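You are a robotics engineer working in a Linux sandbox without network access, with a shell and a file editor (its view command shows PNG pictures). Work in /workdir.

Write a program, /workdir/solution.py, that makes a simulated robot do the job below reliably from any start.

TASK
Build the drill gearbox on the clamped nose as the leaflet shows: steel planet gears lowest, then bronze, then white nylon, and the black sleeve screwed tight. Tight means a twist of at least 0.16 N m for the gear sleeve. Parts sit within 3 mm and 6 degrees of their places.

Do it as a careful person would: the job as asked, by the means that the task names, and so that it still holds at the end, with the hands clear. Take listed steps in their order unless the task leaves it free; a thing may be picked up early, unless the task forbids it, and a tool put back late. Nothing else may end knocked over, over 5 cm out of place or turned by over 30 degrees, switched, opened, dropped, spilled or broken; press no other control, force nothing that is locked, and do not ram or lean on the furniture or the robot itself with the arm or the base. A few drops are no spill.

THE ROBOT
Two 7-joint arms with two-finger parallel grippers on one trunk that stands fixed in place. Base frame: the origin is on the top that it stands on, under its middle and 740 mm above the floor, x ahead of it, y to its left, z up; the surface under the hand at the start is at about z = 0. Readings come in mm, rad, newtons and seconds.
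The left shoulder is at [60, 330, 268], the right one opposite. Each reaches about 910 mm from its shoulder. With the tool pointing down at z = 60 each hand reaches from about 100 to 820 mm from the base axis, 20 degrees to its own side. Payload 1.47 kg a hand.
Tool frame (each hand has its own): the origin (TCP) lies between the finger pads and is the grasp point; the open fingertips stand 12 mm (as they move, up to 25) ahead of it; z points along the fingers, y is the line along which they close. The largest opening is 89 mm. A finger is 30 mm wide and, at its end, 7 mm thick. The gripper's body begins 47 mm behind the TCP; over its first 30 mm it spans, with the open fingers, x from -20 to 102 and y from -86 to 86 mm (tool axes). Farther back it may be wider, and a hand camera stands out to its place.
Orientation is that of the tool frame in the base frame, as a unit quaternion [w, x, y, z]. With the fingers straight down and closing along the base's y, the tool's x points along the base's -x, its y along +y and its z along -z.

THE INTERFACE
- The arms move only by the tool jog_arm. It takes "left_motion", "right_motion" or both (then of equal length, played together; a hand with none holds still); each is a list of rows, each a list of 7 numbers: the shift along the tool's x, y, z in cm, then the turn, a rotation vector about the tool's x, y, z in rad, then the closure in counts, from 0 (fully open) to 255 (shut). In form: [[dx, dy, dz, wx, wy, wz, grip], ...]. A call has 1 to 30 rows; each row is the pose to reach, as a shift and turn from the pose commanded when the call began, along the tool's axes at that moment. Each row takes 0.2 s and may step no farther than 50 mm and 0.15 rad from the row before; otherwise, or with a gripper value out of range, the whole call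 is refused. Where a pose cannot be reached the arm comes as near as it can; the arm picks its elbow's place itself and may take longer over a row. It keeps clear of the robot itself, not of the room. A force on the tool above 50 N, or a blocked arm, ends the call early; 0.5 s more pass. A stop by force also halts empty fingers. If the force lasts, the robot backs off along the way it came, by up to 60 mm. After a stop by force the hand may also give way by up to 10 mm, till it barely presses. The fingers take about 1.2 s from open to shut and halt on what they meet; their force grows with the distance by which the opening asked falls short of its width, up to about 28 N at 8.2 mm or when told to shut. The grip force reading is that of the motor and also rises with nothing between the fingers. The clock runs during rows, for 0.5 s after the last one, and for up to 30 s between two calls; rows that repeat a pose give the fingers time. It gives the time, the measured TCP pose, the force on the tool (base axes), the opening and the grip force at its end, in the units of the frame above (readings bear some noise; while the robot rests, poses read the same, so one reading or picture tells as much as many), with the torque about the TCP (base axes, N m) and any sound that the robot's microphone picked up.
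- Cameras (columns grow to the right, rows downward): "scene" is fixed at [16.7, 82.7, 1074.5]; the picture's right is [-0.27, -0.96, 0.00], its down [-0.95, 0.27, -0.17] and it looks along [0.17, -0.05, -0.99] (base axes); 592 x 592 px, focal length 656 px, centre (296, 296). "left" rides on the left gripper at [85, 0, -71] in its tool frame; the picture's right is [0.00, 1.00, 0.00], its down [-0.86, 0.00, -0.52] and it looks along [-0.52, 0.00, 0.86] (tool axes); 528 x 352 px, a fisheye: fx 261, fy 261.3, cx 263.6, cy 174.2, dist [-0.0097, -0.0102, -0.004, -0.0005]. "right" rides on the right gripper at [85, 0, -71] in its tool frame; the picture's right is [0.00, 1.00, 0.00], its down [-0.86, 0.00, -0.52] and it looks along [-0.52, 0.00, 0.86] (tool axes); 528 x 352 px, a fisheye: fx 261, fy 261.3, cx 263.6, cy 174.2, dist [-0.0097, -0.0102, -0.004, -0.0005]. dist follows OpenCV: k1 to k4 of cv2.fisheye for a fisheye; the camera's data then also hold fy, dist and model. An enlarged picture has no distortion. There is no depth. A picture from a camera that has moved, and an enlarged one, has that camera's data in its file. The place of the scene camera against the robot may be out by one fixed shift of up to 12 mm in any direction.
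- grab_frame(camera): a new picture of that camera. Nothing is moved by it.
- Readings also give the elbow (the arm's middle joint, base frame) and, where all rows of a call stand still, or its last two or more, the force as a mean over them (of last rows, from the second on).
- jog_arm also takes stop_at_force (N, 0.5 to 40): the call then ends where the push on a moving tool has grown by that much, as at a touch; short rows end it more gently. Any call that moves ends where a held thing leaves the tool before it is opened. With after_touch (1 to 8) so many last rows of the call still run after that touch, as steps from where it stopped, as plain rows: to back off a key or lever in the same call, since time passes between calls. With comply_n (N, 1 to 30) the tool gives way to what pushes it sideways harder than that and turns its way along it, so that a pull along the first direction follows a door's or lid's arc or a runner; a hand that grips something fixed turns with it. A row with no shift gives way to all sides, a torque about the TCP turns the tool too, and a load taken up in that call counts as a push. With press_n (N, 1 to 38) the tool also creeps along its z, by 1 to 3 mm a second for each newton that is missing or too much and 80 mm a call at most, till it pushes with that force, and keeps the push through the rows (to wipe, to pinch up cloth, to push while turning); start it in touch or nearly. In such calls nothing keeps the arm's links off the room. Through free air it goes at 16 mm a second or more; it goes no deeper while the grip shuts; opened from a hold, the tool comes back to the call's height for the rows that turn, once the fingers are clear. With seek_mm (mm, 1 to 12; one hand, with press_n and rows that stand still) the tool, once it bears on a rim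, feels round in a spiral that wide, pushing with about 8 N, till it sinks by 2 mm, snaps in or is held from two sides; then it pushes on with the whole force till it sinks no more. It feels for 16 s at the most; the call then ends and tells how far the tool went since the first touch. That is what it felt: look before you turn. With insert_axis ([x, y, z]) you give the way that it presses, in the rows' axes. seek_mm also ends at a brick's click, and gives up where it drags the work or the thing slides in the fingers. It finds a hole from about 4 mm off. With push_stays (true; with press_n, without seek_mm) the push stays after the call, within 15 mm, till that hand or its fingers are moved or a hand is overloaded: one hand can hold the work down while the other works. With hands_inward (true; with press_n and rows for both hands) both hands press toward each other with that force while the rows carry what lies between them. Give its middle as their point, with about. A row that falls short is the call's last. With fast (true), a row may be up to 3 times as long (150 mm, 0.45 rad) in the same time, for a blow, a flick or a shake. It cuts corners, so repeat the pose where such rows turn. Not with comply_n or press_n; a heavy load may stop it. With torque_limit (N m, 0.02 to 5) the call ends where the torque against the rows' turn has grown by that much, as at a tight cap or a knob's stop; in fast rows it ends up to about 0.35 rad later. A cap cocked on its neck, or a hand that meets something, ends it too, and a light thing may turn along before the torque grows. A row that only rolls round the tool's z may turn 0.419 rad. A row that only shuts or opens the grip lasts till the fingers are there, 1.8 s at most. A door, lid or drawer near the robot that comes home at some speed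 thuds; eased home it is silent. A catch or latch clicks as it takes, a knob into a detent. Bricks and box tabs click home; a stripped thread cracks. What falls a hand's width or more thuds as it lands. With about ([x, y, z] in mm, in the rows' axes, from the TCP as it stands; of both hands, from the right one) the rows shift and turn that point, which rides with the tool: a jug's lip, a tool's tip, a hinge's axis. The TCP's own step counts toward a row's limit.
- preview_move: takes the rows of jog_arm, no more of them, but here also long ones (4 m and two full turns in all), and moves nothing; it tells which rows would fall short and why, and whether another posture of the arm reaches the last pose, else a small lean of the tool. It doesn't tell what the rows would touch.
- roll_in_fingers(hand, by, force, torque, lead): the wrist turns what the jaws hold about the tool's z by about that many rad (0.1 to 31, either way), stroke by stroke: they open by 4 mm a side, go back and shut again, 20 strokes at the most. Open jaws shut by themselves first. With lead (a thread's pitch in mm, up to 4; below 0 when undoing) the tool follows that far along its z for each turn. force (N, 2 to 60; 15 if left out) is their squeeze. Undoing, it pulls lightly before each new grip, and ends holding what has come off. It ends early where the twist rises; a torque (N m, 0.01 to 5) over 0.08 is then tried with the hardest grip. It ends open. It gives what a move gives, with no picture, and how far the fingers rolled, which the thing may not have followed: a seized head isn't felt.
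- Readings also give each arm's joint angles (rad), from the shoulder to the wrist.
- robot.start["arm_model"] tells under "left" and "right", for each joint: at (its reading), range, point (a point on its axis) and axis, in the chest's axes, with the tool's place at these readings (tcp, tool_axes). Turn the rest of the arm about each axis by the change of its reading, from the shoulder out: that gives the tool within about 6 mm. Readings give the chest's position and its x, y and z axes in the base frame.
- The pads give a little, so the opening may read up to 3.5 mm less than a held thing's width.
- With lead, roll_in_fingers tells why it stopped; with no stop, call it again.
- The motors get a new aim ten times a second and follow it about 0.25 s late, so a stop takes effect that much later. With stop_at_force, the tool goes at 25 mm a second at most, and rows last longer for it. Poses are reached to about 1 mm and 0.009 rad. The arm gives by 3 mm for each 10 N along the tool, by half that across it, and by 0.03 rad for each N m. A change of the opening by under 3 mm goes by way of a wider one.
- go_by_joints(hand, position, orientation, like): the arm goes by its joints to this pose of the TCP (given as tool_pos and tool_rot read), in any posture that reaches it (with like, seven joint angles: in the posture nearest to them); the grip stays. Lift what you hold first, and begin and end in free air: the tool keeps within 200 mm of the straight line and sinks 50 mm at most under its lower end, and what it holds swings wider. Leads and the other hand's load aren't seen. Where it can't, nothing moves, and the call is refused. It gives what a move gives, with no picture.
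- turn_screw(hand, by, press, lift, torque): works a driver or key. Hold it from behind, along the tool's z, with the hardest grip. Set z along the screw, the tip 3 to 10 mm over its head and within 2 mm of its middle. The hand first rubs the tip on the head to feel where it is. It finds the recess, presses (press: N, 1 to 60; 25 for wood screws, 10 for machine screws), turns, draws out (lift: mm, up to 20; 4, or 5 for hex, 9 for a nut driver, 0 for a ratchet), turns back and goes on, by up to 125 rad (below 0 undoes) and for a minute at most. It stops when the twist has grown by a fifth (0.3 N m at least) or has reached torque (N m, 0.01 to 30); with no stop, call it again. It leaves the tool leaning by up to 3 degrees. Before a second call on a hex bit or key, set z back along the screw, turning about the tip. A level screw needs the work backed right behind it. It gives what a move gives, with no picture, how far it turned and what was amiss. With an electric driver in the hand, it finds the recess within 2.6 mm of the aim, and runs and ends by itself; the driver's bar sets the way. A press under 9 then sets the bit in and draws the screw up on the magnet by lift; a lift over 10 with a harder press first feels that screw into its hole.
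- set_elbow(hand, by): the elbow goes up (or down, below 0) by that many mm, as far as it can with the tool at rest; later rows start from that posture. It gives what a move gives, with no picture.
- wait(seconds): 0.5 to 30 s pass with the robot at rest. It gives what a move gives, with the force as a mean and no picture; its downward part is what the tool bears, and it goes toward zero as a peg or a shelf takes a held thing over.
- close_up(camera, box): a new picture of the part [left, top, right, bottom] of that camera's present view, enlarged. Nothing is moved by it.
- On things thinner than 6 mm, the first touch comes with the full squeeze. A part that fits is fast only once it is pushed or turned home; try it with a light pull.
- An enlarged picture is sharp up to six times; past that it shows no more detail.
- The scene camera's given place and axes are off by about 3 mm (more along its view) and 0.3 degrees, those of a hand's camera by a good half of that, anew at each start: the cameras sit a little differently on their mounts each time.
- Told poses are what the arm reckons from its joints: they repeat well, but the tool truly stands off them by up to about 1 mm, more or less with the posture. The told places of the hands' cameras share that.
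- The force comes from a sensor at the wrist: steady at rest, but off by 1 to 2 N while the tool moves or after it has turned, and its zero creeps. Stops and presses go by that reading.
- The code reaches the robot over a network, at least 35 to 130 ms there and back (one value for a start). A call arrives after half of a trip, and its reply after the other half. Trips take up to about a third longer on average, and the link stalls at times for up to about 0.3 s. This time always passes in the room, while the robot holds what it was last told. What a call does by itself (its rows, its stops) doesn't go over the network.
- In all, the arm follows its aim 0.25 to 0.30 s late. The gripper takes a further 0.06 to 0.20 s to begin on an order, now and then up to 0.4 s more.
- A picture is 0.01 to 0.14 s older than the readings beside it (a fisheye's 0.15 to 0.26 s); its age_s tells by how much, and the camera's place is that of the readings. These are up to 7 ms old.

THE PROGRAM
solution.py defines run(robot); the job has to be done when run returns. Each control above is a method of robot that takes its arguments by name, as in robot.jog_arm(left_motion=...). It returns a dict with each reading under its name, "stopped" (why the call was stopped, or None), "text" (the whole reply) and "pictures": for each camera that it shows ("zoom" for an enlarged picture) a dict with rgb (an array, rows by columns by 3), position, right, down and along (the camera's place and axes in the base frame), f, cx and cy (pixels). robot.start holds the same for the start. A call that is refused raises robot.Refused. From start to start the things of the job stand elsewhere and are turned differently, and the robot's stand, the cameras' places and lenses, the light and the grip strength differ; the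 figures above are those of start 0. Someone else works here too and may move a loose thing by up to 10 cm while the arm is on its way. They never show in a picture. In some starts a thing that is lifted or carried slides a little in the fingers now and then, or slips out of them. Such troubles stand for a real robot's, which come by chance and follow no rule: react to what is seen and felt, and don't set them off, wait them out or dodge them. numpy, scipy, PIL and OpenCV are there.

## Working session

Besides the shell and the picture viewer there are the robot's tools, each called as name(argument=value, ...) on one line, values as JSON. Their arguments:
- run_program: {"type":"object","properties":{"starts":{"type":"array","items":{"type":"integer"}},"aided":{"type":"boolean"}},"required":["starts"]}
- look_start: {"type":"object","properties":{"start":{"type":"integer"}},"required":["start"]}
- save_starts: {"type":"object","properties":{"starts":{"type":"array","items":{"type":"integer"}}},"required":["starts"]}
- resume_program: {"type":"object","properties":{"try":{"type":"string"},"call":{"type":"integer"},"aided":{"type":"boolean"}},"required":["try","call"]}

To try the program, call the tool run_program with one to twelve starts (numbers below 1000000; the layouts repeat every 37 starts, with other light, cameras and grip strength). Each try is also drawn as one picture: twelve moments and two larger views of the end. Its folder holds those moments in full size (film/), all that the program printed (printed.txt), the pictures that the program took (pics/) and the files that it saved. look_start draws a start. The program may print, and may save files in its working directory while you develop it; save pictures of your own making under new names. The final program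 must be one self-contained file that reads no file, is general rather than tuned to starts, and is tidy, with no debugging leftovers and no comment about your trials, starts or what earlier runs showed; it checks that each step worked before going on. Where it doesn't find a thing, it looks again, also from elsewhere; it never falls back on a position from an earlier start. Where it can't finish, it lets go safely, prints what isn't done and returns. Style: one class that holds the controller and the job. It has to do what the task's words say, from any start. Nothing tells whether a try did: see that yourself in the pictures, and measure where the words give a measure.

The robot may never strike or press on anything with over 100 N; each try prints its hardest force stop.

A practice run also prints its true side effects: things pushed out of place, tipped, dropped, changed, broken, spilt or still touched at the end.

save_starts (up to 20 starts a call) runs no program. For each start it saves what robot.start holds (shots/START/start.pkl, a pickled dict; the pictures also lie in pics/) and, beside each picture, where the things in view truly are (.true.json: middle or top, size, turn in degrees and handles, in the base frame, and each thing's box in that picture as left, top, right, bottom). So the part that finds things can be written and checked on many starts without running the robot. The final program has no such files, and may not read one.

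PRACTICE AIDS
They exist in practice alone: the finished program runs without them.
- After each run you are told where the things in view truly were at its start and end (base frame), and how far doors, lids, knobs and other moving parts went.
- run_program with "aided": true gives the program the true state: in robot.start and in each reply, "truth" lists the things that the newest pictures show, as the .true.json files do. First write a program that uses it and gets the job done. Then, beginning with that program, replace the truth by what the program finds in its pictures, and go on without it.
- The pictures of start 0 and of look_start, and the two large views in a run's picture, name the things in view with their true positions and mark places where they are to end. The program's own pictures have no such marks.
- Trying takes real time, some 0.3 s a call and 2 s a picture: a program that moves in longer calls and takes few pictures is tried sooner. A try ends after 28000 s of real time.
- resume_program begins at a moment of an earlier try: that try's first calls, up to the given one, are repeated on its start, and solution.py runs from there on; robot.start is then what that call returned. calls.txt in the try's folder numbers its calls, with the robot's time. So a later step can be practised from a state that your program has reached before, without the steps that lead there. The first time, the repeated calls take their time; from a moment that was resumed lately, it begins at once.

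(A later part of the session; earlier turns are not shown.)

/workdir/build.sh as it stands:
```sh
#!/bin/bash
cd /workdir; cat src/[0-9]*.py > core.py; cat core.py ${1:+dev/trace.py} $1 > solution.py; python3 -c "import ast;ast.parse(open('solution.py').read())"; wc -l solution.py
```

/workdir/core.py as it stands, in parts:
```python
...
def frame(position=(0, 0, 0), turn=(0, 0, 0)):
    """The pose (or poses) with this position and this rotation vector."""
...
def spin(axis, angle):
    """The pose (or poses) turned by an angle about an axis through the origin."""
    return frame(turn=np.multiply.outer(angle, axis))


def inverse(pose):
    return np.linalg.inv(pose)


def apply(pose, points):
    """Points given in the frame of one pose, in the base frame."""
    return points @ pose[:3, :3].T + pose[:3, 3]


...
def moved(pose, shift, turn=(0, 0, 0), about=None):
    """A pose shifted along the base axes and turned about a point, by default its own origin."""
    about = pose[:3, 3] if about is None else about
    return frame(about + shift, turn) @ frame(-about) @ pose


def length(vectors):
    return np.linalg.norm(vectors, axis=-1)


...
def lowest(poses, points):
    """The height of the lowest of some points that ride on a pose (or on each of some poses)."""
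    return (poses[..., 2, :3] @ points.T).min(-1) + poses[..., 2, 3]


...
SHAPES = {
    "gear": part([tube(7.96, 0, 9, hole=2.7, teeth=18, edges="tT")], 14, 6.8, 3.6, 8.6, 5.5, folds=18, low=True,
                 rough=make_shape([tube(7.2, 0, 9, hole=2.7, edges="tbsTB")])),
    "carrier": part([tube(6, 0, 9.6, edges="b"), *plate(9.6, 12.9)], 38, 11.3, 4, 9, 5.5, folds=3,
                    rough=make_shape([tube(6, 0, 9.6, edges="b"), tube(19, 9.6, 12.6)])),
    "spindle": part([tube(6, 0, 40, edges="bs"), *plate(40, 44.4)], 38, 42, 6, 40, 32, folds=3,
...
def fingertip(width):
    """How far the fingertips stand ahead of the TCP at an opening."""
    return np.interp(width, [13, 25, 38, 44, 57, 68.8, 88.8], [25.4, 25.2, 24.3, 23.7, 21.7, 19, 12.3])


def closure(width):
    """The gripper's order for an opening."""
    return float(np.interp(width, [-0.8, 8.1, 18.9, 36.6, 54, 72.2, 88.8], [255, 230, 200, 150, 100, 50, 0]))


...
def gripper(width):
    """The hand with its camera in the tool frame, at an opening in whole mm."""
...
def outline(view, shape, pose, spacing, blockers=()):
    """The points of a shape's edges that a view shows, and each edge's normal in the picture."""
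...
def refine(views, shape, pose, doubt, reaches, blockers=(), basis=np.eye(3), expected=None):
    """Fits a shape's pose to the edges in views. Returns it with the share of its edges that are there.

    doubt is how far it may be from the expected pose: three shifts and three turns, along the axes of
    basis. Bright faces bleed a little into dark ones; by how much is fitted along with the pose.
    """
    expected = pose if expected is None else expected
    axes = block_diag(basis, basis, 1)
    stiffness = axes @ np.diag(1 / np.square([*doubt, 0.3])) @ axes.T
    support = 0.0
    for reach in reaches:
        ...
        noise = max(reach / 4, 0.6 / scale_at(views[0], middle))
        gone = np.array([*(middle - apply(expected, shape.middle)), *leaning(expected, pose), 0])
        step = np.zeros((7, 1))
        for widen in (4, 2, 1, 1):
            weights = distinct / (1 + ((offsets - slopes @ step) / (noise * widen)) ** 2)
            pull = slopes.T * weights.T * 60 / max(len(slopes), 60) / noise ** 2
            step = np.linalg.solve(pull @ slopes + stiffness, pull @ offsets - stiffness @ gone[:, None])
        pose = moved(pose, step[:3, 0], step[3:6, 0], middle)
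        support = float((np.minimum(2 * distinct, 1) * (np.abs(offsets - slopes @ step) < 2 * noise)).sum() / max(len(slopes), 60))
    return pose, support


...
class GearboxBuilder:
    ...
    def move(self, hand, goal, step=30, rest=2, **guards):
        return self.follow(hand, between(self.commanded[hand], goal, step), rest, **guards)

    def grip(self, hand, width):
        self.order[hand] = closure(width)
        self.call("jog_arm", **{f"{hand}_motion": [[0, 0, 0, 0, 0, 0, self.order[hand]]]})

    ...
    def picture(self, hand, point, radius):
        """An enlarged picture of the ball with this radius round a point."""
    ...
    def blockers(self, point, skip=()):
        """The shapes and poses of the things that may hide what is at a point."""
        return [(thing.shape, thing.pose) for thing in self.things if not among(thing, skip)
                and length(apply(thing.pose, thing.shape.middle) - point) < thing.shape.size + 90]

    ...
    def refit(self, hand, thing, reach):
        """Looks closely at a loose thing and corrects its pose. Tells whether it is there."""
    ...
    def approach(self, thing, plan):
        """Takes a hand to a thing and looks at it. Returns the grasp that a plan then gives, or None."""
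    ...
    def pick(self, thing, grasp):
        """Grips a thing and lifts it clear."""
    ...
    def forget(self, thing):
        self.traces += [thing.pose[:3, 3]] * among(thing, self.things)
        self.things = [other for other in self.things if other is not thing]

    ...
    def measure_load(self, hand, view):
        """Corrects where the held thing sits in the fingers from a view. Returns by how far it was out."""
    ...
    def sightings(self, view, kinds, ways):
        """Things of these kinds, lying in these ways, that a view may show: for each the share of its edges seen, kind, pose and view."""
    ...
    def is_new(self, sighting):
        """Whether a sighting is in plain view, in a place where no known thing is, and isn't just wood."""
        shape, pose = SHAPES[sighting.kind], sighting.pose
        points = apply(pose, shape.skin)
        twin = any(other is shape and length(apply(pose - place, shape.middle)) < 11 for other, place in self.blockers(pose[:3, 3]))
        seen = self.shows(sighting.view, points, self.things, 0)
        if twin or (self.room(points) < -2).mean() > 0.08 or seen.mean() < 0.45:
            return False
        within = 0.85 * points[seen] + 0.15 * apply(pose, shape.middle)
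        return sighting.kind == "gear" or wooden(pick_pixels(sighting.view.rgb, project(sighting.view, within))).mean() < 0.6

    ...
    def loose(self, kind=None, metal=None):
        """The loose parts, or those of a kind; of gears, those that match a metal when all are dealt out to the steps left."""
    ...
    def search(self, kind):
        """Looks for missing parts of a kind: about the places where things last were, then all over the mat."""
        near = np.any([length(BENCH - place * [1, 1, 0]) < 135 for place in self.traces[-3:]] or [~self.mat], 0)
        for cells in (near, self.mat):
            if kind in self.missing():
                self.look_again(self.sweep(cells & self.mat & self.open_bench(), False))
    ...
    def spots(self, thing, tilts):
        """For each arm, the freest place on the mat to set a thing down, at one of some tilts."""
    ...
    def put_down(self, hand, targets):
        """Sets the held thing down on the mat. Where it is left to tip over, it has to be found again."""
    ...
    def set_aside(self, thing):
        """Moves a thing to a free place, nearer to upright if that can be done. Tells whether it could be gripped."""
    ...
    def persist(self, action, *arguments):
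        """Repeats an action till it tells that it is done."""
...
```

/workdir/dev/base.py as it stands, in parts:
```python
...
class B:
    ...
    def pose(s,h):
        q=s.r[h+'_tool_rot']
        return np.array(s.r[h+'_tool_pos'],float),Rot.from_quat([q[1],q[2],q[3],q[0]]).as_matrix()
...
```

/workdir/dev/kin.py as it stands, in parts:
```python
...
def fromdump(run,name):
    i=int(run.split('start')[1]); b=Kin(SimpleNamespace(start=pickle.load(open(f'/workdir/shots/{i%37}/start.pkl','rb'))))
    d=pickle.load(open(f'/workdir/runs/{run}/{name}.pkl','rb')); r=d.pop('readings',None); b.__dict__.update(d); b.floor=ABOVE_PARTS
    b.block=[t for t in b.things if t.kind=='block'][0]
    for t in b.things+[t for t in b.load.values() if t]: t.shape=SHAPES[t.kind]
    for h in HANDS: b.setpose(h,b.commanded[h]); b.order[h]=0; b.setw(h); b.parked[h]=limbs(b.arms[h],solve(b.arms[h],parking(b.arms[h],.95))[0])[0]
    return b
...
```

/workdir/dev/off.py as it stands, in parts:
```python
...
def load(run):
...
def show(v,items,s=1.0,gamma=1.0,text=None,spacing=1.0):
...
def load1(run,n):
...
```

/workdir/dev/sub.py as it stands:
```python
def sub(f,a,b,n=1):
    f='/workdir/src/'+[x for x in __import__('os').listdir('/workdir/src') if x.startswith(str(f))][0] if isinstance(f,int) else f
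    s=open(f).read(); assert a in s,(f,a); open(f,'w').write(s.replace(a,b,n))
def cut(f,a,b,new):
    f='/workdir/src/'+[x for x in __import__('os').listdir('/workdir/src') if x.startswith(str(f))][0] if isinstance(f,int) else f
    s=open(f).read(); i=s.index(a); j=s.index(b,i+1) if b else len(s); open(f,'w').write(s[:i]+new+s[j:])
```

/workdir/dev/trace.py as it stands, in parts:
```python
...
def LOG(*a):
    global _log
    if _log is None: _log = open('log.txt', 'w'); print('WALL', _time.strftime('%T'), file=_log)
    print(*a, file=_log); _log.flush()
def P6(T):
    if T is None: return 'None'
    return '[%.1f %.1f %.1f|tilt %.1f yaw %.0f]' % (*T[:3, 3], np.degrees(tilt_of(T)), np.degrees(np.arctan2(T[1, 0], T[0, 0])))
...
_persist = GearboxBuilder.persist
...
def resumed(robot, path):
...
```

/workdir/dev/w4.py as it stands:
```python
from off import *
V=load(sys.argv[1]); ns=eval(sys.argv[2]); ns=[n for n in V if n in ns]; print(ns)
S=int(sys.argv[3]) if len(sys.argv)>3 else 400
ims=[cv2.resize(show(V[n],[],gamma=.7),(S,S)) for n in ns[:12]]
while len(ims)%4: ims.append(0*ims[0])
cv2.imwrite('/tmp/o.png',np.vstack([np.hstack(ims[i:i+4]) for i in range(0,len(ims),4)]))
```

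```bash
cd /workdir; grep -v '^  #' runs/056_start94/log.txt | cut -c1-170 | head -40; cat dev/y2.py
```

```text
WALL 12:55:55
DUMP s07 0
STEP ('gear', 'bronze') 
MISSING ['gear'] total 325 mount [0.76 0.53 0.43] [ 1.99  0.26 -2.99] offset [-0.49 -0.32  0.  ]
FOUND gear [292.5 -329.4 30.1|tilt 60.7 yaw 101] 1.00 0.85 29
plan gear [292.5 -329.4 30.1|tilt 60.7 yaw 101] 9.0s ('right', 'cost 1.64', '[293.9 -349.4 52.1|tilt 15.7 yaw 94]', 23.0)
refit gear [292.5 -329.4 30.1|tilt 60.7 yaw 101] -> [294.8 -338.5 19.0|tilt 72.3 yaw 115] 1.00
plan gear [294.8 -338.5 19.0|tilt 72.3 yaw 115] 4.8s ('right', 'cost 2.16', '[296.2 -357.9 40.6|tilt 12.3 yaw 94]', 23.0)
FOUND gear [141.5 -350.7 0.1|tilt 0.4 yaw 9] 0.93 0.85 61
MISSING [] total 418 mount [0.76 0.53 0.43] [ 1.99  0.26 -2.99] offset [-0.49 -0.32  0.  ]
plan gear [141.5 -350.7 0.1|tilt 0.4 yaw 9] 0.4s None
plan gear [141.5 -350.7 0.1|tilt 0.4 yaw 9] 0.4s None
plan gear [141.5 -350.7 0.1|tilt 0.4 yaw 9] 0.4s None
nip [141.5 -350.7 0.1|tilt 0.4 yaw 9] 6.4s None
FOUND gear [142.3 -350.1 0.1|tilt 0.6 yaw 9] 0.88 0.85 87
MISSING [] total 458 mount [0.76 0.53 0.43] [ 1.99  0.26 -2.99] offset [-0.49 -0.32  0.  ]
SETBACK the gear can't be reached 
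plan gear [142.3 -350.1 0.1|tilt 0.6 yaw 9] 0.3s None
plan gear [142.3 -350.1 0.1|tilt 0.6 yaw 9] 0.3s None
plan gear [142.3 -350.1 0.1|tilt 0.6 yaw 9] 0.3s None
nip [142.3 -350.1 0.1|tilt 0.6 yaw 9] 5.8s None
FOUND gear [141.8 -350.3 0.0|tilt 0.4 yaw 9] 0.90 0.85 94
MISSING [] total 479 mount [0.76 0.53 0.43] [ 1.99  0.26 -2.99] offset [-0.49 -0.32  0.  ]
SETBACK the gear can't be reached 
plan gear [141.8 -350.3 0.0|tilt 0.4 yaw 9] 0.3s None
plan gear [141.8 -350.3 0.0|tilt 0.4 yaw 9] 0.3s None
plan gear [141.8 -350.3 0.0|tilt 0.4 yaw 9] 0.3s None
nip [141.8 -350.3 0.0|tilt 0.4 yaw 9] 5.8s None
FOUND gear [142.0 -350.3 0.0|tilt 0.2 yaw 9] 0.90 0.85 101
MISSING [] total 499 mount [0.76 0.53 0.43] [ 1.99  0.26 -2.99] offset [-0.49 -0.32  0.  ]
SETBACK the gear can't be reached 
plan gear [142.0 -350.3 0.0|tilt 0.2 yaw 9] 0.3s None
plan gear [142.0 -350.3 0.0|tilt 0.2 yaw 9] 0.3s None
plan gear [142.0 -350.3 0.0|tilt 0.2 yaw 9] 0.4s None
nip [142.0 -350.3 0.0|tilt 0.2 yaw 9] 5.7s None
CONFIRM gear [142.0 -349.9 0.0|tilt 0.3 yaw 9] 0.61 113
FOUND gear [142.2 -350.3 0.0|tilt 0.1 yaw 9] 0.95 0.77 117
MISSING [] total 529 mount [0.76 0.53 0.43] [ 1.99  0.26 -2.99] offset [-0.49 -0.32  0.  ]
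SETBACK the gear can't be reached 
plan gear [142.2 -350.3 0.0|tilt 0.1 yaw 9] 0.3s None
from kin import *
class B2(Blind):
    def look(self,*a,**k): return None
    def follow(self,hand,poses,rest=0,**g):
        if g: print('  guarded',hand,P6(list(poses)[-1]@spin(X,np.pi)))
        return super().follow(hand,poses,rest,**g)
    def grip(self,hand,width):
        self.wanted=getattr(self,'wanted',26); super().grip(hand,width)
    def tried(self,*a): return super().tried(*a)
for run,name in (('044_start20','s07'),('044_start14','s07')):
    b=blind(run,name); b.__class__=B2
    t=time.time(); b.persist(b.fit,*b.steps[0]); print('done',time.time()-t,P6(b.block.pose))
```

```bash
cd /workdir && cat > dev/z1.py <<'EOF'
from kin import *
run='056_start94'
b=fromdump(run,'s07'); b.forget(min(b.loose('gear'),key=lambda g:g.pose[1,3]))
v=load1(run,29)
S=sorted(b.sightings(v,['gear'],propped),key=lambda s:-s.support)
for s in S[:5]: print(P6(s.pose),s.support,len(outline(v,SHAPES['gear'],s.pose,.4,b.blockers(s.pose[:3,3]))[0]))
cv2.imwrite('/tmp/o.png',show(v,[(SHAPES['gear'],s.pose) for s in S[:2]]+[(b.block.shape,b.block.pose,(255,0,0))],s=2,spacing=.5))
EOF
./py z1.py
```

```text
[292.44 -329.35 30.27|tilt 60.7 yaw 100.6] 1.0 219
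[359.43 -365.39 6.23|tilt 61.7 yaw 141.9] 0.7705745701197994 74
[422.61 -241.17 3.43|tilt 23.4 yaw -9.6] 0.4328953663250529 41
[363.51 -279.16 18.17|tilt 70.0 yaw -129.6] 0.40872681711193903 125
[361.04 -280.52 18.48|tilt 83.1 yaw -126.5] 0.3551218866313708 122
```

View /tmp/o.png

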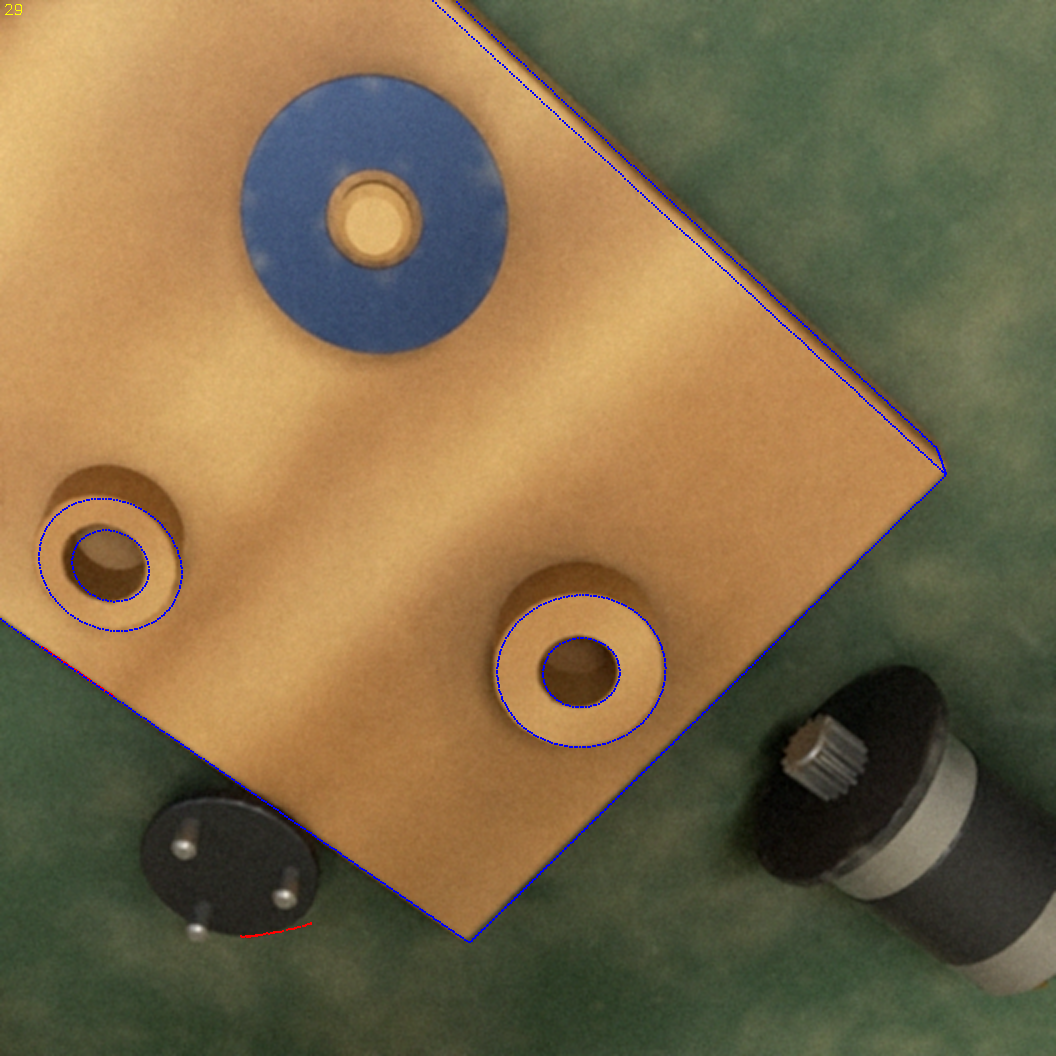

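```bash
cd /workdir && cat > dev/ed.py <<'EOF'
from sub import *
sub(4,'''        support = float((np.minimum(2 * distinct, 1) * (np.abs(offsets - slopes @ step) < 2 * noise)).sum() / max(len(slopes), 60))
''','''        varied = min(12 * np.linalg.eigvalsh(slopes[:, :3].T @ slopes[:, :3])[1] / len(slopes), 1)
        support = float(varied * (np.minimum(2 * distinct, 1) * (np.abs(offsets - slopes @ step) < 2 * noise)).sum() / max(len(slopes), 60))
''')
sub(4,'''Returns it with the share of its edges that are there.
''','''Returns it with the share of its edges that are there;
    edges that all run one way count for little.
''')
EOF
./py ed.py; ./build.sh dev/full.py; ./py z1.py; grep -n "DUMP\|STEP" runs/053_start87/log.txt | tail -12; cat > dev/p1.py <<'EOF'
def run(robot):
    b = resumed(robot,'053_start87/s13')
    w=b.loose('washer')[0]; b.set_aside(w); LOG('ASIDE',P6(w.pose))
    b.persist(b.fit,*b.steps[0]); b.steps.pop(0)
EOF
./build.sh dev/p1.py
```

```text
2098 solution.py
[422.61 -241.17 3.43|tilt 23.4 yaw -9.6] 0.4328953663250529 41
[363.51 -279.16 18.17|tilt 70.0 yaw -129.6] 0.40872681711193903 125
[361.04 -280.52 18.48|tilt 83.1 yaw -126.5] 0.3551218866313708 122
[412.36 -262.82 2.71|tilt 26.4 yaw -132.4] 0.3429863838072193 107
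[414.50 -261.79 2.45|tilt 11.9 yaw -112.8] 0.3041318211681356 78
534:DUMP s11 457
535:STEP ('gear', 'nylon') 
562:DUMP s12 478
563:STEP ('ring', None) 
588:DUMP s13 497
589:STEP ('washer', None) 
615:DUMP s14 518
616:STEP ('motor', None) 
678:DUMP s15 582
679:STEP ('sleeve', None) 
736:DUMP s16 627
737:STEP () 
2102 solution.py
```

```bash
cd /workdir && grep -n "DUMP s00" runs/053_start87/log.txt; cat > dev/p1.py <<'EOF'
def run(robot):
    b = resumed(robot,'053_start87/s00')
    def aside(kind):
        b.search(kind); w=b.loose(kind)[0]; r=b.set_aside(w); LOG('ASIDE',r,P6(w.pose)); return True
    def lay(kind):
        thing=b.loose(kind)[0]; targets=b.spots(thing,(np.pi/2,))
        grasp=b.approach(thing,partial(b.plan,targets=targets))
        LOG('LAY',bool(grasp))
        if grasp: b.pick(thing,grasp); b.put_down(grasp.hand,targets); b.forget(thing)
        return True
    for act,kind in ((aside,'washer'),(aside,'washer'),(aside,'washer'),(lay,'ring'),(aside,'ring'),(lay,'sleeve'),(aside,'sleeve')):
        try: _persist(b,act,kind)
        except Setback as e: LOG('FAILED',e)
EOF
./build.sh dev/p1.py
```

```text
142:DUMP s00 166
2111 solution.py
```

resume_program(try="053_start87", call=166)

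```text
start 87: the program ran to its end; ended at 1191 s after 463 calls; force stops 0; side effects: none; picture: runs/057_start87/film.png
truly, at the start (base frame, mm): output spindle middle [210.0, 96.0, 27.0], turned 33.0 degrees; steel planet gear middle [23.0, -141.0, 5.0], turned 39.0 degrees; steel planet gear middle [161.0, -45.0, 5.0], turned -10.0 degrees; steel planet gear middle [284.0, 22.0, 5.0], turned -108.0 degrees; planet carrier middle [106.0, -127.0, 11.0], turned 77.0 degrees; bronze planet gear middle [82.0, -79.0, 5.0], turned 33.0 degrees; bronze planet gear middle [452.0, 140.0, 5.0], turned -105.0 degrees; bronze planet gear middle [44.0, -103.0, 5.0], turned 90.0 degrees; planet carrier middle [409.0, -99.0, 11.0], turned 158.0 degrees; nylon planet gear middle [280.0, 178.0, 5.0], turned 162.0 degrees; nylon planet gear middle [154.0, -10.0, 5.0], turned 139.0 degrees; nylon planet gear middle [323.0, -128.0, 5.0], turned -121.0 degrees; ring gear middle [340.0, 36.0, 22.0], turned -17.0 degrees; thrust washer middle [325.0, -213.0, 27.0], turned 85.0 degrees; drill motor middle [314.0, -377.0, 35.0], turned 19.0 degrees; gear sleeve middle [380.0, 192.0, 29.0], turned 75.0 degrees
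truly, at the end (base frame, mm): output spindle middle [210.0, 96.0, 27.0], turned 33.0 degrees; steel planet gear middle [23.0, -141.0, 5.0], turned 39.0 degrees; steel planet gear middle [161.0, -45.0, 5.0], turned -10.0 degrees; steel planet gear middle [284.0, 22.0, 5.0], turned -108.0 degrees; planet carrier middle [106.0, -127.0, 11.0], turned 77.0 degrees; bronze planet gear middle [82.0, -79.0, 5.0], turned 33.0 degrees; bronze planet gear middle [452.0, 140.0, 5.0], turned -105.0 degrees; bronze planet gear middle [44.0, -103.0, 5.0], turned 90.0 degrees; planet carrier middle [409.0, -99.0, 11.0], turned 158.0 degrees; nylon planet gear middle [280.0, 178.0, 5.0], turned 162.0 degrees; nylon planet gear middle [154.0, -10.0, 5.0], turned 139.0 degrees; nylon planet gear middle [323.0, -128.0, 5.0], turned -121.0 degrees; ring gear middle [128.0, 114.0, 24.0], turned -88.0 degrees; thrust washer middle [95.0, 175.0, 1.0], turned 152.0 degrees; drill motor middle [314.0, -377.0, 35.0], turned 19.0 degrees; gear sleeve middle [354.0, 101.0, 29.0], turned 105.0 degrees
Trying again: the fingers didn't close on the washer.
Trying again: the fingers didn't close on the washer.
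Trying again: the fingers didn't close on the washer.
Trying again: the fingers didn't close on the washer.
Trying again: the fingers didn't close on the washer.
Trying again: the fingers didn't close on the washer.
Trying again: the fingers didn't close on the washer.
Trying again: the fingers didn't close on the washer.
Trying again: the fingers didn't close on the washer.
Trying again: the fingers didn't close on the washer.
Trying again: the fingers didn't close on the washer.
Trying again: the fingers didn't close on the washer.
Trying again: the fingers didn't close on the washer.
Trying again: the fingers didn't close on the washer.
Trying again: the fingers didn't close on the washer.
Trying again: the fingers didn't close on the washer.
Trying again: the fingers didn't close on the washer.
Trying again: the fingers didn't close on the washer.
Trying again: the fingers didn't close on the washer.
Trying again: the fingers didn't close on the washer.
```

```bash
cd /workdir; sed -n 1,60p runs/057_start87/log.txt | grep -v prev | cut -c1-170; grep -v '^  #' runs/057_start87/log.txt | grep -v washer | cut -c1-150
```

```text
WALL 13:08:20
plan washer [323.6 -211.3 26.8|tilt 1.0 yaw 1] 5.8s ('right', 'cost 0.75', '[323.2 -211.1 53.1|tilt 1.0 yaw 15]', 53.0)
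  #2 jog_ l n16 1.7s [286.8 647.5 327.9|tilt 0.1 yaw 55] F [-0.4, -0.4, 0.1] Tz 0.04 w 88.7 0.1 q3 -0.64 q6 1.41 
  #4 jog_ r n22 2.2s [322.8 -211.1 106.2|tilt 1.0 yaw 15] F [0.5, -0.1, -0.1] Tz -0.03 w 52.7 0.1 q3 0.20 q6 0.72 
  #7 jog_ r n4 0.6s [322.6 -211.1 81.9|tilt 1.1 yaw 15] F [0.7, 0.6, 0.1] Tz -0.03 w 52.7 0.1 q3 0.21 q6 0.62 
refit washer [323.6 -211.3 26.8|tilt 1.0 yaw 1] -> [324.6 -212.3 26.5|tilt 0.3 yaw 2] 0.95
plan washer [324.6 -212.3 26.5|tilt 0.3 yaw 2] 1.2s ('right', 'cost 0.40', '[324.5 -212.4 52.8|tilt 0.3 yaw 15]', 53.0)
  #9 jog_ r n2 0.9s [324.8 -212.5 57.3|tilt 0.3 yaw 15] F [0.6, 0.5, 0.5] Tz -0.03 w 52.7 0.0 q3 0.20 q6 0.51 
  #10 jog_ r n4 0.7s [324.5 -212.6 47.4|tilt 0.3 yaw 15] F [0.2, 0.4, -0.7] Tz 0.0 w 52.7 0.2 q3 0.21 q6 0.46 
  #11 jog_ r n1 1.3s [324.5 -212.6 47.4|tilt 0.3 yaw 15] F [0.3, 0.4, -0.5] Tz 0.01 w 42.8 27.1 q3 0.21 q6 0.46 
  #12 jog_ r n5 1.4s [324.4 -212.5 91.9|tilt 0.3 yaw 15] F [0.4, 0.9, -0.5] Tz 0.0 w 42.8 27.7 q3 0.19 q6 0.67 
  #14 jog_ r n17 3.3s [108.4 107.7 50.5|tilt 0.1 yaw 73] F [0.1, 0.3, -0.2] Tz 0.0 w 42.8 27.1 q3 0.63 q6 0.60 
  #15 jog_ r n10 2.3s [107.4 107.5 25.3|tilt 0.1 yaw 73] F [0.0, 0.1, -0.1] Tz 0.0 w 42.8 26.9 q3 0.58 q6 0.54 
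  #16 jog_ r n1 0.8s [107.4 107.5 25.3|tilt 0.1 yaw 73] F [-0.1, 0.1, 0.0] Tz 0.0 w 45.9 0.0 q3 0.58 q6 0.54 
  #17 jog_ r n1 0.4s [107.4 107.5 25.3|tilt 0.1 yaw 73] F [-0.1, 0.1, 0.0] Tz 0.0 w 49.9 0.0 q3 0.58 q6 0.54 
  #18 jog_ r n6 0.8s [106.9 107.8 51.0|tilt 0.1 yaw 73] F [-0.1, -0.2, 0.0] Tz 0.0 w 49.9 0.1 q3 0.63 q6 0.60 
ASIDE True [107.5 107.6 4.4|tilt 0.1 yaw 60]
plan washer [107.5 107.6 4.4|tilt 0.1 yaw 60] 2.0s ('right', 'cost 0.52', '[107.4 107.6 30.7|tilt 0.1 yaw 60]', 53.0)
  #20 jog_ r n6 1.0s [107.3 107.5 105.3|tilt 0.4 yaw 60] F [0.1, -0.2, -0.2] Tz 0.0 w 52.7 0.1 q3 0.67 q6 0.74 
  #23 jog_ r n5 0.8s [107.3 107.3 59.3|tilt 0.1 yaw 60] F [-0.2, -0.4, 0.2] Tz 0.0 w 52.7 0.1 q3 0.62 q6 0.62 
refit washer [107.5 107.6 4.4|tilt 0.1 yaw 60] -> [106.9 109.1 0.1|tilt 0.2 yaw 61] 0.79
plan washer [106.9 109.1 0.1|tilt 0.2 yaw 61] 1.8s ('right', 'cost 0.52', '[106.9 109.0 26.4|tilt 0.2 yaw 45]', 53.0)
  #26 jog_ r n7 1.2s [106.8 108.6 55.4|tilt 0.3 yaw 45] F [0.0, 0.2, -0.3] Tz 0.0 w 52.7 0.1 q3 0.58 q6 0.60 
  #27 jog_ r n2 0.9s [106.4 108.4 30.7|tilt 0.3 yaw 45] F [0.3, -0.1, 0.2] Tz 0.0 w 52.7 0.0 q3 0.54 q6 0.54 
  #28 jog_ r n4 0.7s [106.2 108.8 22.4|tilt 0.3 yaw 45] F [-0.9, -0.7, 2.9] Tz -0.02 w 53.3 1.0 q3 0.52 q6 0.52 
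  #29 jog_ r n1 2.0s [106.9 109.8 25.4|tilt 0.1 yaw 45] F [0.5, -3.1, 10.6] Tz 0.0 w 0.0 22.4 q3 0.52 q6 0.53 
  #30 jog_ r n1 2.1s [106.2 109.3 25.4|tilt 0.1 yaw 45] F [-0.3, 0.1, 0.0] Tz -0.01 w 52.7 0.0 q3 0.52 q6 0.53 
  #31 jog_ r n4 0.7s [106.8 108.8 54.8|tilt 0.1 yaw 45] F [0.1, 0.2, -0.3] Tz -0.01 w 52.7 0.1 q3 0.58 q6 0.60 
SETBACK the fingers didn't close on the washer 
plan washer [106.9 109.1 0.1|tilt 0.2 yaw 61] 1.7s ('right', 'cost 0.51', '[106.9 109.0 26.4|tilt 0.2 yaw 30]', 53.0)
  #33 jog_ r n6 0.9s [107.2 108.8 105.7|tilt 0.1 yaw 30] F [0.1, -0.4, -0.5] Tz 0.0 w 52.7 0.0 q3 0.59 q6 0.73 
  #36 jog_ r n5 1.0s [107.1 108.8 55.5|tilt 0.4 yaw 30] F [-0.3, 0.4, -0.3] Tz -0.01 w 52.7 0.1 q3 0.55 q6 0.60 
refit washer [106.9 109.1 0.1|tilt 0.2 yaw 61] -> [103.4 112.6 0.1|tilt 0.3 yaw 58] 0.90
plan washer [103.4 112.6 0.1|tilt 0.3 yaw 58] 1.7s ('right', 'cost 0.51', '[103.5 112.5 26.4|tilt 0.3 yaw 15]', 53.0)
  #39 jog_ r n7 1.0s [103.6 111.9 55.3|tilt 0.5 yaw 15] F [0.0, 0.1, -0.7] Tz 0.0 w 52.7 0.2 q3 0.51 q6 0.59 
  #40 jog_ r n2 0.9s [103.6 112.3 30.7|tilt 0.2 yaw 15] F [0.0, 0.3, -0.6] Tz 0.01 w 52.7 0.0 q3 0.47 q6 0.53 
  #41 jog_ r n4 0.9s [103.8 112.5 22.0|tilt 0.2 yaw 15] F [1.1, -1.5, 3.9] Tz 0.03 w 53.3 1.6 q3 0.45 q6 0.52 
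  #42 jog_ r n1 2.4s [104.0 112.9 25.4|tilt 0.2 yaw 15] F [0.2, -3.9, 11.5] Tz 0.0 w 0.0 21.8 q3 0.46 q6 0.52 
  #43 jog_ r n1 1.7s [103.9 112.8 25.0|tilt 0.3 yaw 15] F [0.2, -0.2, -0.4] Tz 0.0 w 52.7 0.1 q3 0.46 q6 0.52 
  #44 jog_ r n4 0.8s [103.4 111.9 54.8|tilt 0.3 yaw 15] F [0.2, -0.3, 0.2] Tz -0.01 w 52.7 0.0 q3 0.51 q6 0.59 
SETBACK the fingers didn't close on the washer 
plan washer [103.4 112.6 0.1|tilt 0.3 yaw 58] 1.3s ('right', 'cost 0.51', '[103.5 112.5 26.4|tilt 0.3 yaw 0]', 53.0)
  #46 jog_ r n6 1.3s [103.4 112.3 105.5|tilt 0.4 yaw 0] F [0.1, -0.7, 0.1] Tz 0.0 w 52.7 0.1 q3 0.52 q6 0.73 
  #49 jog_ r n5 1.3s [103.6 112.1 55.1|tilt 0.5 yaw 0] F [0.0, 0.0, 0.2] Tz 0.01 w 52.7 0.1 q3 0.48 q6 0.59 
refit washer [103.4 112.6 0.1|tilt 0.3 yaw 58] -> [102.0 120.1 0.1|tilt 0.1 yaw 59] 0.80
plan washer [102.0 120.1 0.1|tilt 0.1 yaw 59] 1.2s ('right', 'cost 0.49', '[102.0 120.1 26.4|tilt 0.1 yaw -0]', 53.0)
  #52 jog_ r n6 1.0s [102.1 120.1 54.8|tilt 0.1 yaw -0] F [0.5, -0.3, -0.1] Tz 0.0 w 52.7 0.1 q3 0.47 q6 0.62 
WALL 13:08:20
ASIDE True [107.5 107.6 4.4|tilt 0.1 yaw 60]
FAILED too many tries failed
ASIDE False [93.9 174.5 0.1|tilt 0.6 yaw 54]
plan ring [338.8 37.3 0.1|tilt 0.3 yaw -2] 21.3s ('right', 'cost 2.18', '[330.0 39.9 42.3|tilt 44.9 yaw -15]', 58.0)
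refit ring [338.8 37.3 0.1|tilt 0.3 yaw -2] -> [338.2 36.1 0.1|tilt 0.3 yaw -2] 0.82
marks 0.89 0.65
plan ring [338.2 36.1 0.1|tilt 0.3 yaw -2] 20.6s ('right', 'cost 2.24', '[329.4 38.2 42.2|tilt 44.9 yaw -15]', 58.0)
LAY True
FOUND motor [316.8 -345.7 15.2|tilt 57.3 yaw -96] 0.91 0.77 361
FOUND ring [149.4 114.6 24.5|tilt 89.0 yaw 152] 0.91 0.77 378
MISSING [] total 851 mount [ 1.46  0.87 -2.11] [ 0.52  1.09 -0.15] offset [ 1.11 -1.05  0.  ]
plan ring [149.4 114.6 24.5|tilt 89.0 yaw 152] 7.9s ('left', 'cost 2.27', '[111.8 113.1 38.5|tilt 44.0 yaw -178]', 58.0)
FOUND motor [95.3 113.3 24.7|tilt 91.0 yaw -121] 0.95 0.8 387
plan ring [149.4 114.6 24.5|tilt 89.0 yaw 152] 6.2s None
plan ring [149.4 114.6 24.5|tilt 89.0 yaw 152] 6.2s None
ASIDE False [149.4 114.6 24.5|tilt 89.0 yaw 152]
plan sleeve [380.1 193.6 0.2|tilt 0.4 yaw 2] 25.0s ('left', 'cost 2.22', '[372.5 179.9 62.9|tilt 60.3 yaw -120]', 66.5)
refit sleeve [380.1 193.6 0.2|tilt 0.4 yaw 2] -> [379.7 192.4 0.4|tilt 0.4 yaw -13] 0.89
marks 0.00 0.00
plan sleeve [379.7 192.4 0.4|tilt 0.4 yaw -13] 23.8s ('left', 'cost 2.14', '[383.2 177.5 63.2|tilt 60.1 yaw -74]', 66.5)
refit sleeve [379.7 192.4 0.4|tilt 0.4 yaw -13] -> [379.9 191.7 0.3|tilt 0.4 yaw -25] 0.95
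marks 0.00 0.00
plan sleeve [379.9 191.7 0.3|tilt 0.4 yaw -25] 25.7s ('left', 'cost 2.14', '[383.6 176.5 63.0|tilt 60.3 yaw -75]', 66.5)
LAY True
FOUND sleeve [340.8 -42.8 28.7|tilt 90.0 yaw 132] 0.95 0.77 436
MISSING [] total 1099 mount [ 1.46  0.87 -2.11] [ 0.52  1.09 -0.15] offset [ 1.11 -1.05  0.  ]
plan sleeve [340.8 -42.8 28.7|tilt 90.0 yaw 132] 0.7s ('right', 'cost 1.83', '[383.5 -7.4 48.1|tilt 30.0 yaw 40]', 66.5)
refit sleeve [340.8 -42.8 28.7|tilt 90.0 yaw 132] -> [341.8 -43.7 27.8|tilt 89.4 yaw 82] 0.83
marks 0.91 0.07
plan sleeve [341.8 -43.7 27.8|tilt 89.4 yaw 82] 1.2s ('right', 'cost 1.85', '[384.4 -8.6 47.9|tilt 29.4 yaw 40]', 66.5)
ASIDE True [355.5 100.1 0.9|tilt 0.1 yaw 135]
```

```bash
cd /workdir && sed -n 183,196p runs/057_start87/calls.txt | cut -c1-150; cat > dev/ed.py <<'EOF'
from sub import *
sub(8,'''        twin = any(other is shape and length(apply(pose - place, shape.middle)) < 11 for other, place in self.blockers(pose[:3, 3]))
''','''        twin = any(length(apply(pose, shape.middle) - apply(place, other.middle)) < 11 for other, place in self.blockers(pose[:3, 3], [self.block]))
''')
EOF
./py ed.py; cat > dev/p1.py <<'EOF'
def run(robot):
    b = resumed(robot,'053_start87/s00'); b.working={'right'}; h='right'
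    w=b.loose('washer')[0]; w.pose=frame([106.9,109.1,0.1])
    def T(): 
        r=b.readings; R=b.tool(h)[:3,:3]; return np.round(R.T@r[h+'_wrist_force'],1), np.round(R.T@r[h+'_wrist_torque'],3)
    for opening,deep,roll,lean in ((50,6,0,0),(50,3,0,0),(50,3,.015,0),(50,3,-.015,0),(50,3,0,.03),(50,3,0,-.03),(50,3,0,.3),(50,8,0,0),(47,4,0,0)):
        b.order[h]=closure(opening)
        base=lambda: frame(w.pose[:3,3]*[1,1,0]+Z*fingertip(opening))@spin(Z,.8)@spin(X,np.pi+roll)
        b.move(h,moved(base(),Z*33),rest=3); b.refit(h,w,12)
        tool=base()
        if lean: tool=moved(tool@frame(Z*fingertip(opening))@spin(Y,lean)@frame(-Z*fingertip(opening)),Z*15*abs(np.sin(lean))); tool=tool@frame(X*np.sign(lean)*14*(abs(lean)>.1))@frame(); tool[2,3]-=lowest(tool,gripper(opening).corners)
        b.move(h,moved(tool,Z*4),rest=2); LOG('free',*T())
        b.move(h,moved(tool,-Z*deep),step=2,rest=3); LOG('TRY',opening,deep,roll,lean,'pressed',*T())
        b.grip(h,-1); LOG('   RESULT',b.opening(h),*T())
        b.move(h,moved(tool,Z*10),step=4,rest=2); LOG('   lifted',b.opening(h))
        if b.opening(h)>35:
            b.picture(h,w.pose[:3,3]+Z*8,35)
            b.move(h,moved(tool,Z*2),rest=1)
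        b.grip(h,opening)
EOF
./build.sh dev/p1.py
```

```text
183 341.8 s jog_arm
184 342.8 s jog_arm
185 344.6 s jog_arm
186 346.8 s preview_move
187 348.5 s jog_arm
188 348.6 s close_up
189 350.1 s preview_move
190 351.7 s jog_arm
191 351.8 s close_up
192 354.1 s preview_move
193 356.1 s jog_arm
194 357.1 s jog_arm
195 358.5 s jog_arm
196 360.7 s jog_arm
2117 solution.py
```

resume_program(try="057_start87", call=185)

```text
start 87: the program ran to its end; ended at 439 s after 66 calls; force stops 0; side effects: none; picture: runs/058_start87/film.png
truly, at the start (base frame, mm): output spindle middle [210.0, 96.0, 27.0], turned 33.0 degrees; steel planet gear middle [23.0, -141.0, 5.0], turned 39.0 degrees; steel planet gear middle [161.0, -45.0, 5.0], turned -10.0 degrees; steel planet gear middle [284.0, 22.0, 5.0], turned -108.0 degrees; planet carrier middle [106.0, -127.0, 11.0], turned 77.0 degrees; bronze planet gear middle [82.0, -79.0, 5.0], turned 33.0 degrees; bronze planet gear middle [452.0, 140.0, 5.0], turned -105.0 degrees; bronze planet gear middle [44.0, -103.0, 5.0], turned 90.0 degrees; planet carrier middle [409.0, -99.0, 11.0], turned 158.0 degrees; nylon planet gear middle [280.0, 178.0, 5.0], turned 162.0 degrees; nylon planet gear middle [154.0, -10.0, 5.0], turned 139.0 degrees; nylon planet gear middle [323.0, -128.0, 5.0], turned -121.0 degrees; ring gear middle [340.0, 36.0, 22.0], turned -17.0 degrees; thrust washer middle [325.0, -213.0, 27.0], turned 85.0 degrees; drill motor middle [314.0, -377.0, 35.0], turned 19.0 degrees; gear sleeve middle [380.0, 192.0, 29.0], turned 75.0 degrees
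truly, at the end (base frame, mm): output spindle middle [210.0, 96.0, 27.0], turned 33.0 degrees; steel planet gear middle [23.0, -141.0, 5.0], turned 39.0 degrees; steel planet gear middle [161.0, -45.0, 5.0], turned -10.0 degrees; steel planet gear middle [284.0, 22.0, 5.0], turned -108.0 degrees; planet carrier middle [106.0, -127.0, 11.0], turned 77.0 degrees; bronze planet gear middle [82.0, -79.0, 5.0], turned 33.0 degrees; bronze planet gear middle [452.0, 140.0, 5.0], turned -105.0 degrees; bronze planet gear middle [44.0, -103.0, 5.0], turned 90.0 degrees; planet carrier middle [409.0, -99.0, 11.0], turned 158.0 degrees; nylon planet gear middle [280.0, 178.0, 5.0], turned 162.0 degrees; nylon planet gear middle [154.0, -10.0, 5.0], turned 139.0 degrees; nylon planet gear middle [323.0, -128.0, 5.0], turned -121.0 degrees; ring gear middle [340.0, 36.0, 22.0], turned -17.0 degrees; thrust washer middle [63.0, 146.0, 1.0], turned 152.0 degrees; drill motor middle [314.0, -377.0, 35.0], turned 19.0 degrees; gear sleeve middle [380.0, 192.0, 29.0], turned 75.0 degrees
```

```bash
cd /workdir; grep -v '^  #' runs/058_start87/log.txt | cut -c1-170
```

```text
WALL 13:29:01
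refit washer [106.9 109.1 0.1|tilt 0.0 yaw 0] -> [106.8 108.8 0.2|tilt 0.4 yaw 1] 0.95
free [-0.1  0.1 -0.1] [0.01 0.01 0.  ]
TRY 50 6 0 0 pressed [ -3.5   2.8 -12.3] [-0.19 -0.12 -0.02]
   RESULT 4.7 [ -0.4   2.1 -19.1] [-0.03 -0.23  0.  ]
   lifted 0.0
refit washer [106.8 108.8 0.2|tilt 0.4 yaw 1] -> [100.1 112.8 0.1|tilt 0.3 yaw -0] 0.92
free [ 0.1  0.1 -0. ] [ 0.02 -0.01 -0.01]
TRY 50 3 0 0 pressed [-2.8  2.4 -7.3] [-0.03 -0.11  0.03]
   RESULT 13.3 [ 0.7  0.  -3.6] [-0.1  -0.07  0.  ]
   lifted 0.0
refit washer [100.1 112.8 0.1|tilt 0.3 yaw -0] -> [95.3 116.9 0.2|tilt 0.3 yaw 2] 0.94
free [-0.3  0.4  0.2] [ 0.06  0.04 -0.  ]
TRY 50 3 0.015 0 pressed [-2.8  0.7 -6.7] [-0.19 -0.1   0.06]
   RESULT 0.0 [ -0.1   4.3 -12. ] [-0.05 -0.01  0.  ]
   lifted 0.0
refit washer [95.3 116.9 0.2|tilt 0.3 yaw 2] -> [81.3 130.8 0.2|tilt 0.3 yaw 3] 0.79
free [0. 0. 0.] [ 0.01 -0.01  0.01]
TRY 50 3 -0.015 0 pressed [-1.4 -0.7 -6.1] [ 0.14 -0.04 -0.03]
   RESULT 0.0 [ 0.2 -2.5 -9.7] [ 0.1  -0.07  0.02]
   lifted 0.0
refit washer [81.3 130.8 0.2|tilt 0.3 yaw 3] -> [83.7 128.6 0.2|tilt 0.3 yaw 1] 0.88
free [-0.1  0.1  0.5] [-0.    0.01 -0.  ]
TRY 50 3 0 0.03 pressed [-1.1  2.  -5.2] [-0.06 -0.11 -0.01]
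   RESULT 0.0 [  0.3   2.1 -10.7] [-0.05 -0.14 -0.02]
   lifted 0.0
refit washer [83.7 128.6 0.2|tilt 0.3 yaw 1] -> [80.0 130.5 0.1|tilt 0.4 yaw 1] 0.94
free [0.  0.1 0.3] [ 0.02 -0.01  0.01]
TRY 50 3 0 -0.03 pressed [-2.7  0.8 -4.9] [-0.01  0.04  0.04]
   RESULT 20.1 [ -1.5   2.5 -14. ] [-0.17  0.17  0.02]
   lifted 0.0
refit washer [80.0 130.5 0.1|tilt 0.4 yaw 1] -> [78.0 131.7 0.1|tilt 0.3 yaw 2] 0.88
free [-0.  -0.1  0.3] [-0.02 -0.01 -0.01]
TRY 50 3 0 0.3 pressed [-0.1  2.5 -8. ] [-0.11 -0.08 -0.04]
   RESULT 41.2 [ 0.9  1.4 -9.2] [-0.11 -0.09 -0.02]
   lifted 41.2
refit washer [78.0 131.7 0.1|tilt 0.3 yaw 2] -> [76.8 131.9 0.1|tilt 0.3 yaw 1] 0.91
free [ 0.3 -0.4  0. ] [-0.08 -0.05  0.01]
TRY 50 8 0 0 pressed [ -5.3   4.3 -16.5] [-0.24 -0.14  0.04]
   RESULT 41.2 [ -5.2   1.9 -19.4] [ 0.03 -0.23 -0.03]
   lifted 0.0
refit washer [76.8 131.9 0.1|tilt 0.3 yaw 1] -> [66.5 142.0 0.3|tilt 0.3 yaw 2] 0.83
free [0.1 0.4 0. ] [ 0.06 -0.02 -0.  ]
TRY 47 4 0 0 pressed [-2.9  1.2 -6.4] [ 0.01 -0.08  0.02]
   RESULT 0.0 [  0.1   0.4 -11.9] [-0.06 -0.11  0.  ]
   lifted 0.0
```

```bash
cd /workdir; ls runs/058_start87/ | head -40; ./py w4.py 058_start87 "range(40,70)" 400
```

```text
calls.txt
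film
film.png
log.txt
pics
printed.txt
solution.py
v002.pkl
v009.pkl
v016.pkl
v023.pkl
v030.pkl
v037.pkl
v044.pkl
v049.pkl
v053.pkl
v060.pkl
[44, 49, 53, 60]
```

View /tmp/o.png

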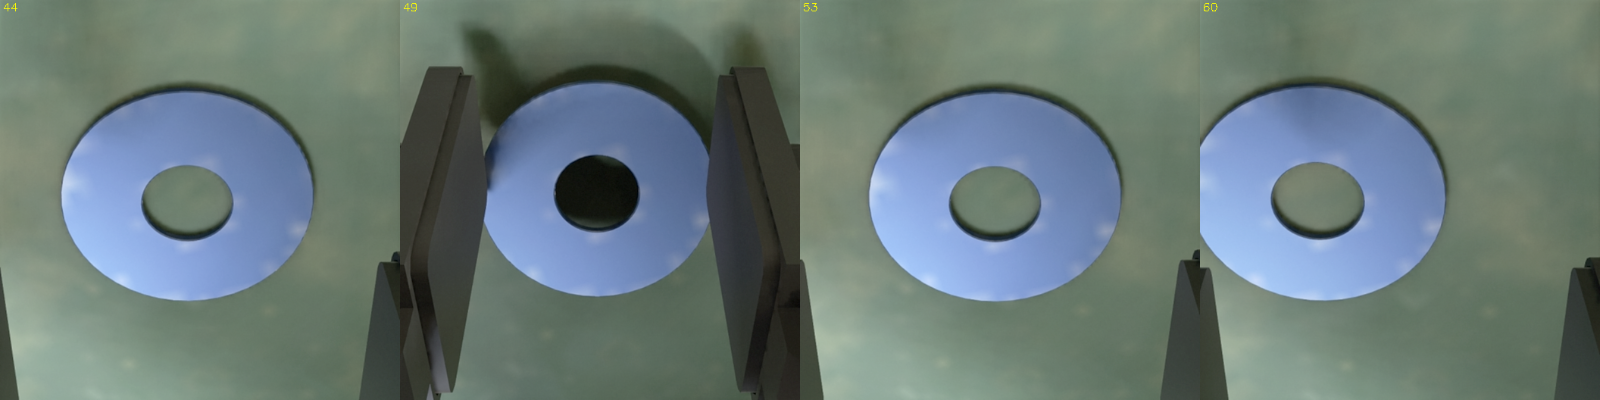

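```bash
cd /workdir && cat > dev/p1.py <<'EOF'
def run(robot):
    b = resumed(robot,'053_start87/s00'); b.working={'right'}; h='right'
    w=b.loose('washer')[0]; w.pose=frame([106.9,109.1,0.1])
    def T(): 
        r=b.readings; R=b.tool(h)[:3,:3]; return np.round(r[h+'_wrist_force'],1), np.round(R.T@r[h+'_wrist_torque'],2)
    opening=50
    for k,(lean,side,deep,roll) in enumerate(((.3,14,3,0),(.3,14,3,.01),(.3,14,3,-.01),(.3,12,3,0),(.3,14,6,.01),(.3,14,1,0),(.15,14,3,0),(.15,11,3,.01),(.5,14,3,.01),(.5,14,6,-.01),(.5,12,3,0),(-.3,-14,3,0),(.3,16,3,0),(.7,14,3,0),(.7,14,3,.01),(.3,14,6,-.01),(.5,14,3,0),(.5,16,3,0))):
        b.order[h]=closure(opening)
        def base():
            tool=frame(w.pose[:3,3]*[1,1,0])@spin(Z,.8+.2*(k%3))@spin(X,np.pi+roll)@spin(Y,lean)@frame(X*side-Z*fingertip(44))
            tool[2,3]-=lowest(tool,gripper(opening).corners); return tool
        b.move(h,base()@frame(-Z*33),rest=3); b.refit(h,w,14)
        tool=base()
        b.move(h,moved(tool,Z*4),rest=2)
        b.move(h,moved(tool,-Z*deep),step=2,rest=3); t=T()
        b.grip(h,-1); o=b.opening(h); t2=T()
        b.move(h,moved(tool,Z*10),step=4,rest=0); b.move(h,moved(tool,Z*70),step=30,rest=1); LOG('TRY',lean,side,deep,roll,'pressed',*t,'shut',o,*t2,'lifted',b.opening(h))
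        if b.opening(h)>35:
            w.in_hand=inverse(tool)@w.pose; b.load[h]=w
            try: b.measure_load(h,b.picture(h,apply(b.tool(h),w.in_hand[:3,3]),35)); LOG('   expected',P6(inverse(tool)@w.pose))
            except Setback as e: LOG(e)
            b.load[h]=None
            b.move(h,moved(tool,Z*2),rest=1)
        b.grip(h,opening)
EOF
./build.sh dev/p1.py
```

```text
2122 solution.py
```

resume_program(try="057_start87", call=185)

```text
start 87: the program ran to its end; ended at 540 s after 147 calls; force stops 0; side effects: none; picture: runs/059_start87/film.png
truly, at the start (base frame, mm): output spindle middle [210.0, 96.0, 27.0], turned 33.0 degrees; steel planet gear middle [23.0, -141.0, 5.0], turned 39.0 degrees; steel planet gear middle [161.0, -45.0, 5.0], turned -10.0 degrees; steel planet gear middle [284.0, 22.0, 5.0], turned -108.0 degrees; planet carrier middle [106.0, -127.0, 11.0], turned 77.0 degrees; bronze planet gear middle [82.0, -79.0, 5.0], turned 33.0 degrees; bronze planet gear middle [452.0, 140.0, 5.0], turned -105.0 degrees; bronze planet gear middle [44.0, -103.0, 5.0], turned 90.0 degrees; planet carrier middle [409.0, -99.0, 11.0], turned 158.0 degrees; nylon planet gear middle [280.0, 178.0, 5.0], turned 162.0 degrees; nylon planet gear middle [154.0, -10.0, 5.0], turned 139.0 degrees; nylon planet gear middle [323.0, -128.0, 5.0], turned -121.0 degrees; ring gear middle [340.0, 36.0, 22.0], turned -17.0 degrees; thrust washer middle [325.0, -213.0, 27.0], turned 85.0 degrees; drill motor middle [314.0, -377.0, 35.0], turned 19.0 degrees; gear sleeve middle [380.0, 192.0, 29.0], turned 75.0 degrees
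truly, at the end (base frame, mm): output spindle middle [210.0, 96.0, 27.0], turned 33.0 degrees; steel planet gear middle [161.0, -45.0, 5.0], turned -10.0 degrees; steel planet gear middle [284.0, 22.0, 5.0], turned -108.0 degrees; planet carrier middle [106.0, -127.0, 11.0], turned 77.0 degrees; bronze planet gear middle [452.0, 140.0, 5.0], turned -105.0 degrees; planet carrier middle [409.0, -99.0, 11.0], turned 158.0 degrees; nylon planet gear middle [280.0, 178.0, 5.0], turned 162.0 degrees; nylon planet gear middle [154.0, -10.0, 5.0], turned 139.0 degrees; nylon planet gear middle [323.0, -128.0, 5.0], turned -121.0 degrees; ring gear middle [340.0, 36.0, 22.0], turned -17.0 degrees; thrust washer middle [75.0, 139.0, 1.0], turned 144.0 degrees; drill motor middle [314.0, -377.0, 35.0], turned 19.0 degrees; gear sleeve middle [380.0, 192.0, 29.0], turned 75.0 degrees; link plate middle [145.0, 660.0, 7.0], turned -86.0 degrees; battery shell middle [150.0, 825.0, 27.0], turned -90.0 degrees; battery cell middle [250.0, 950.0, 22.0], turned 90.0 degrees
```

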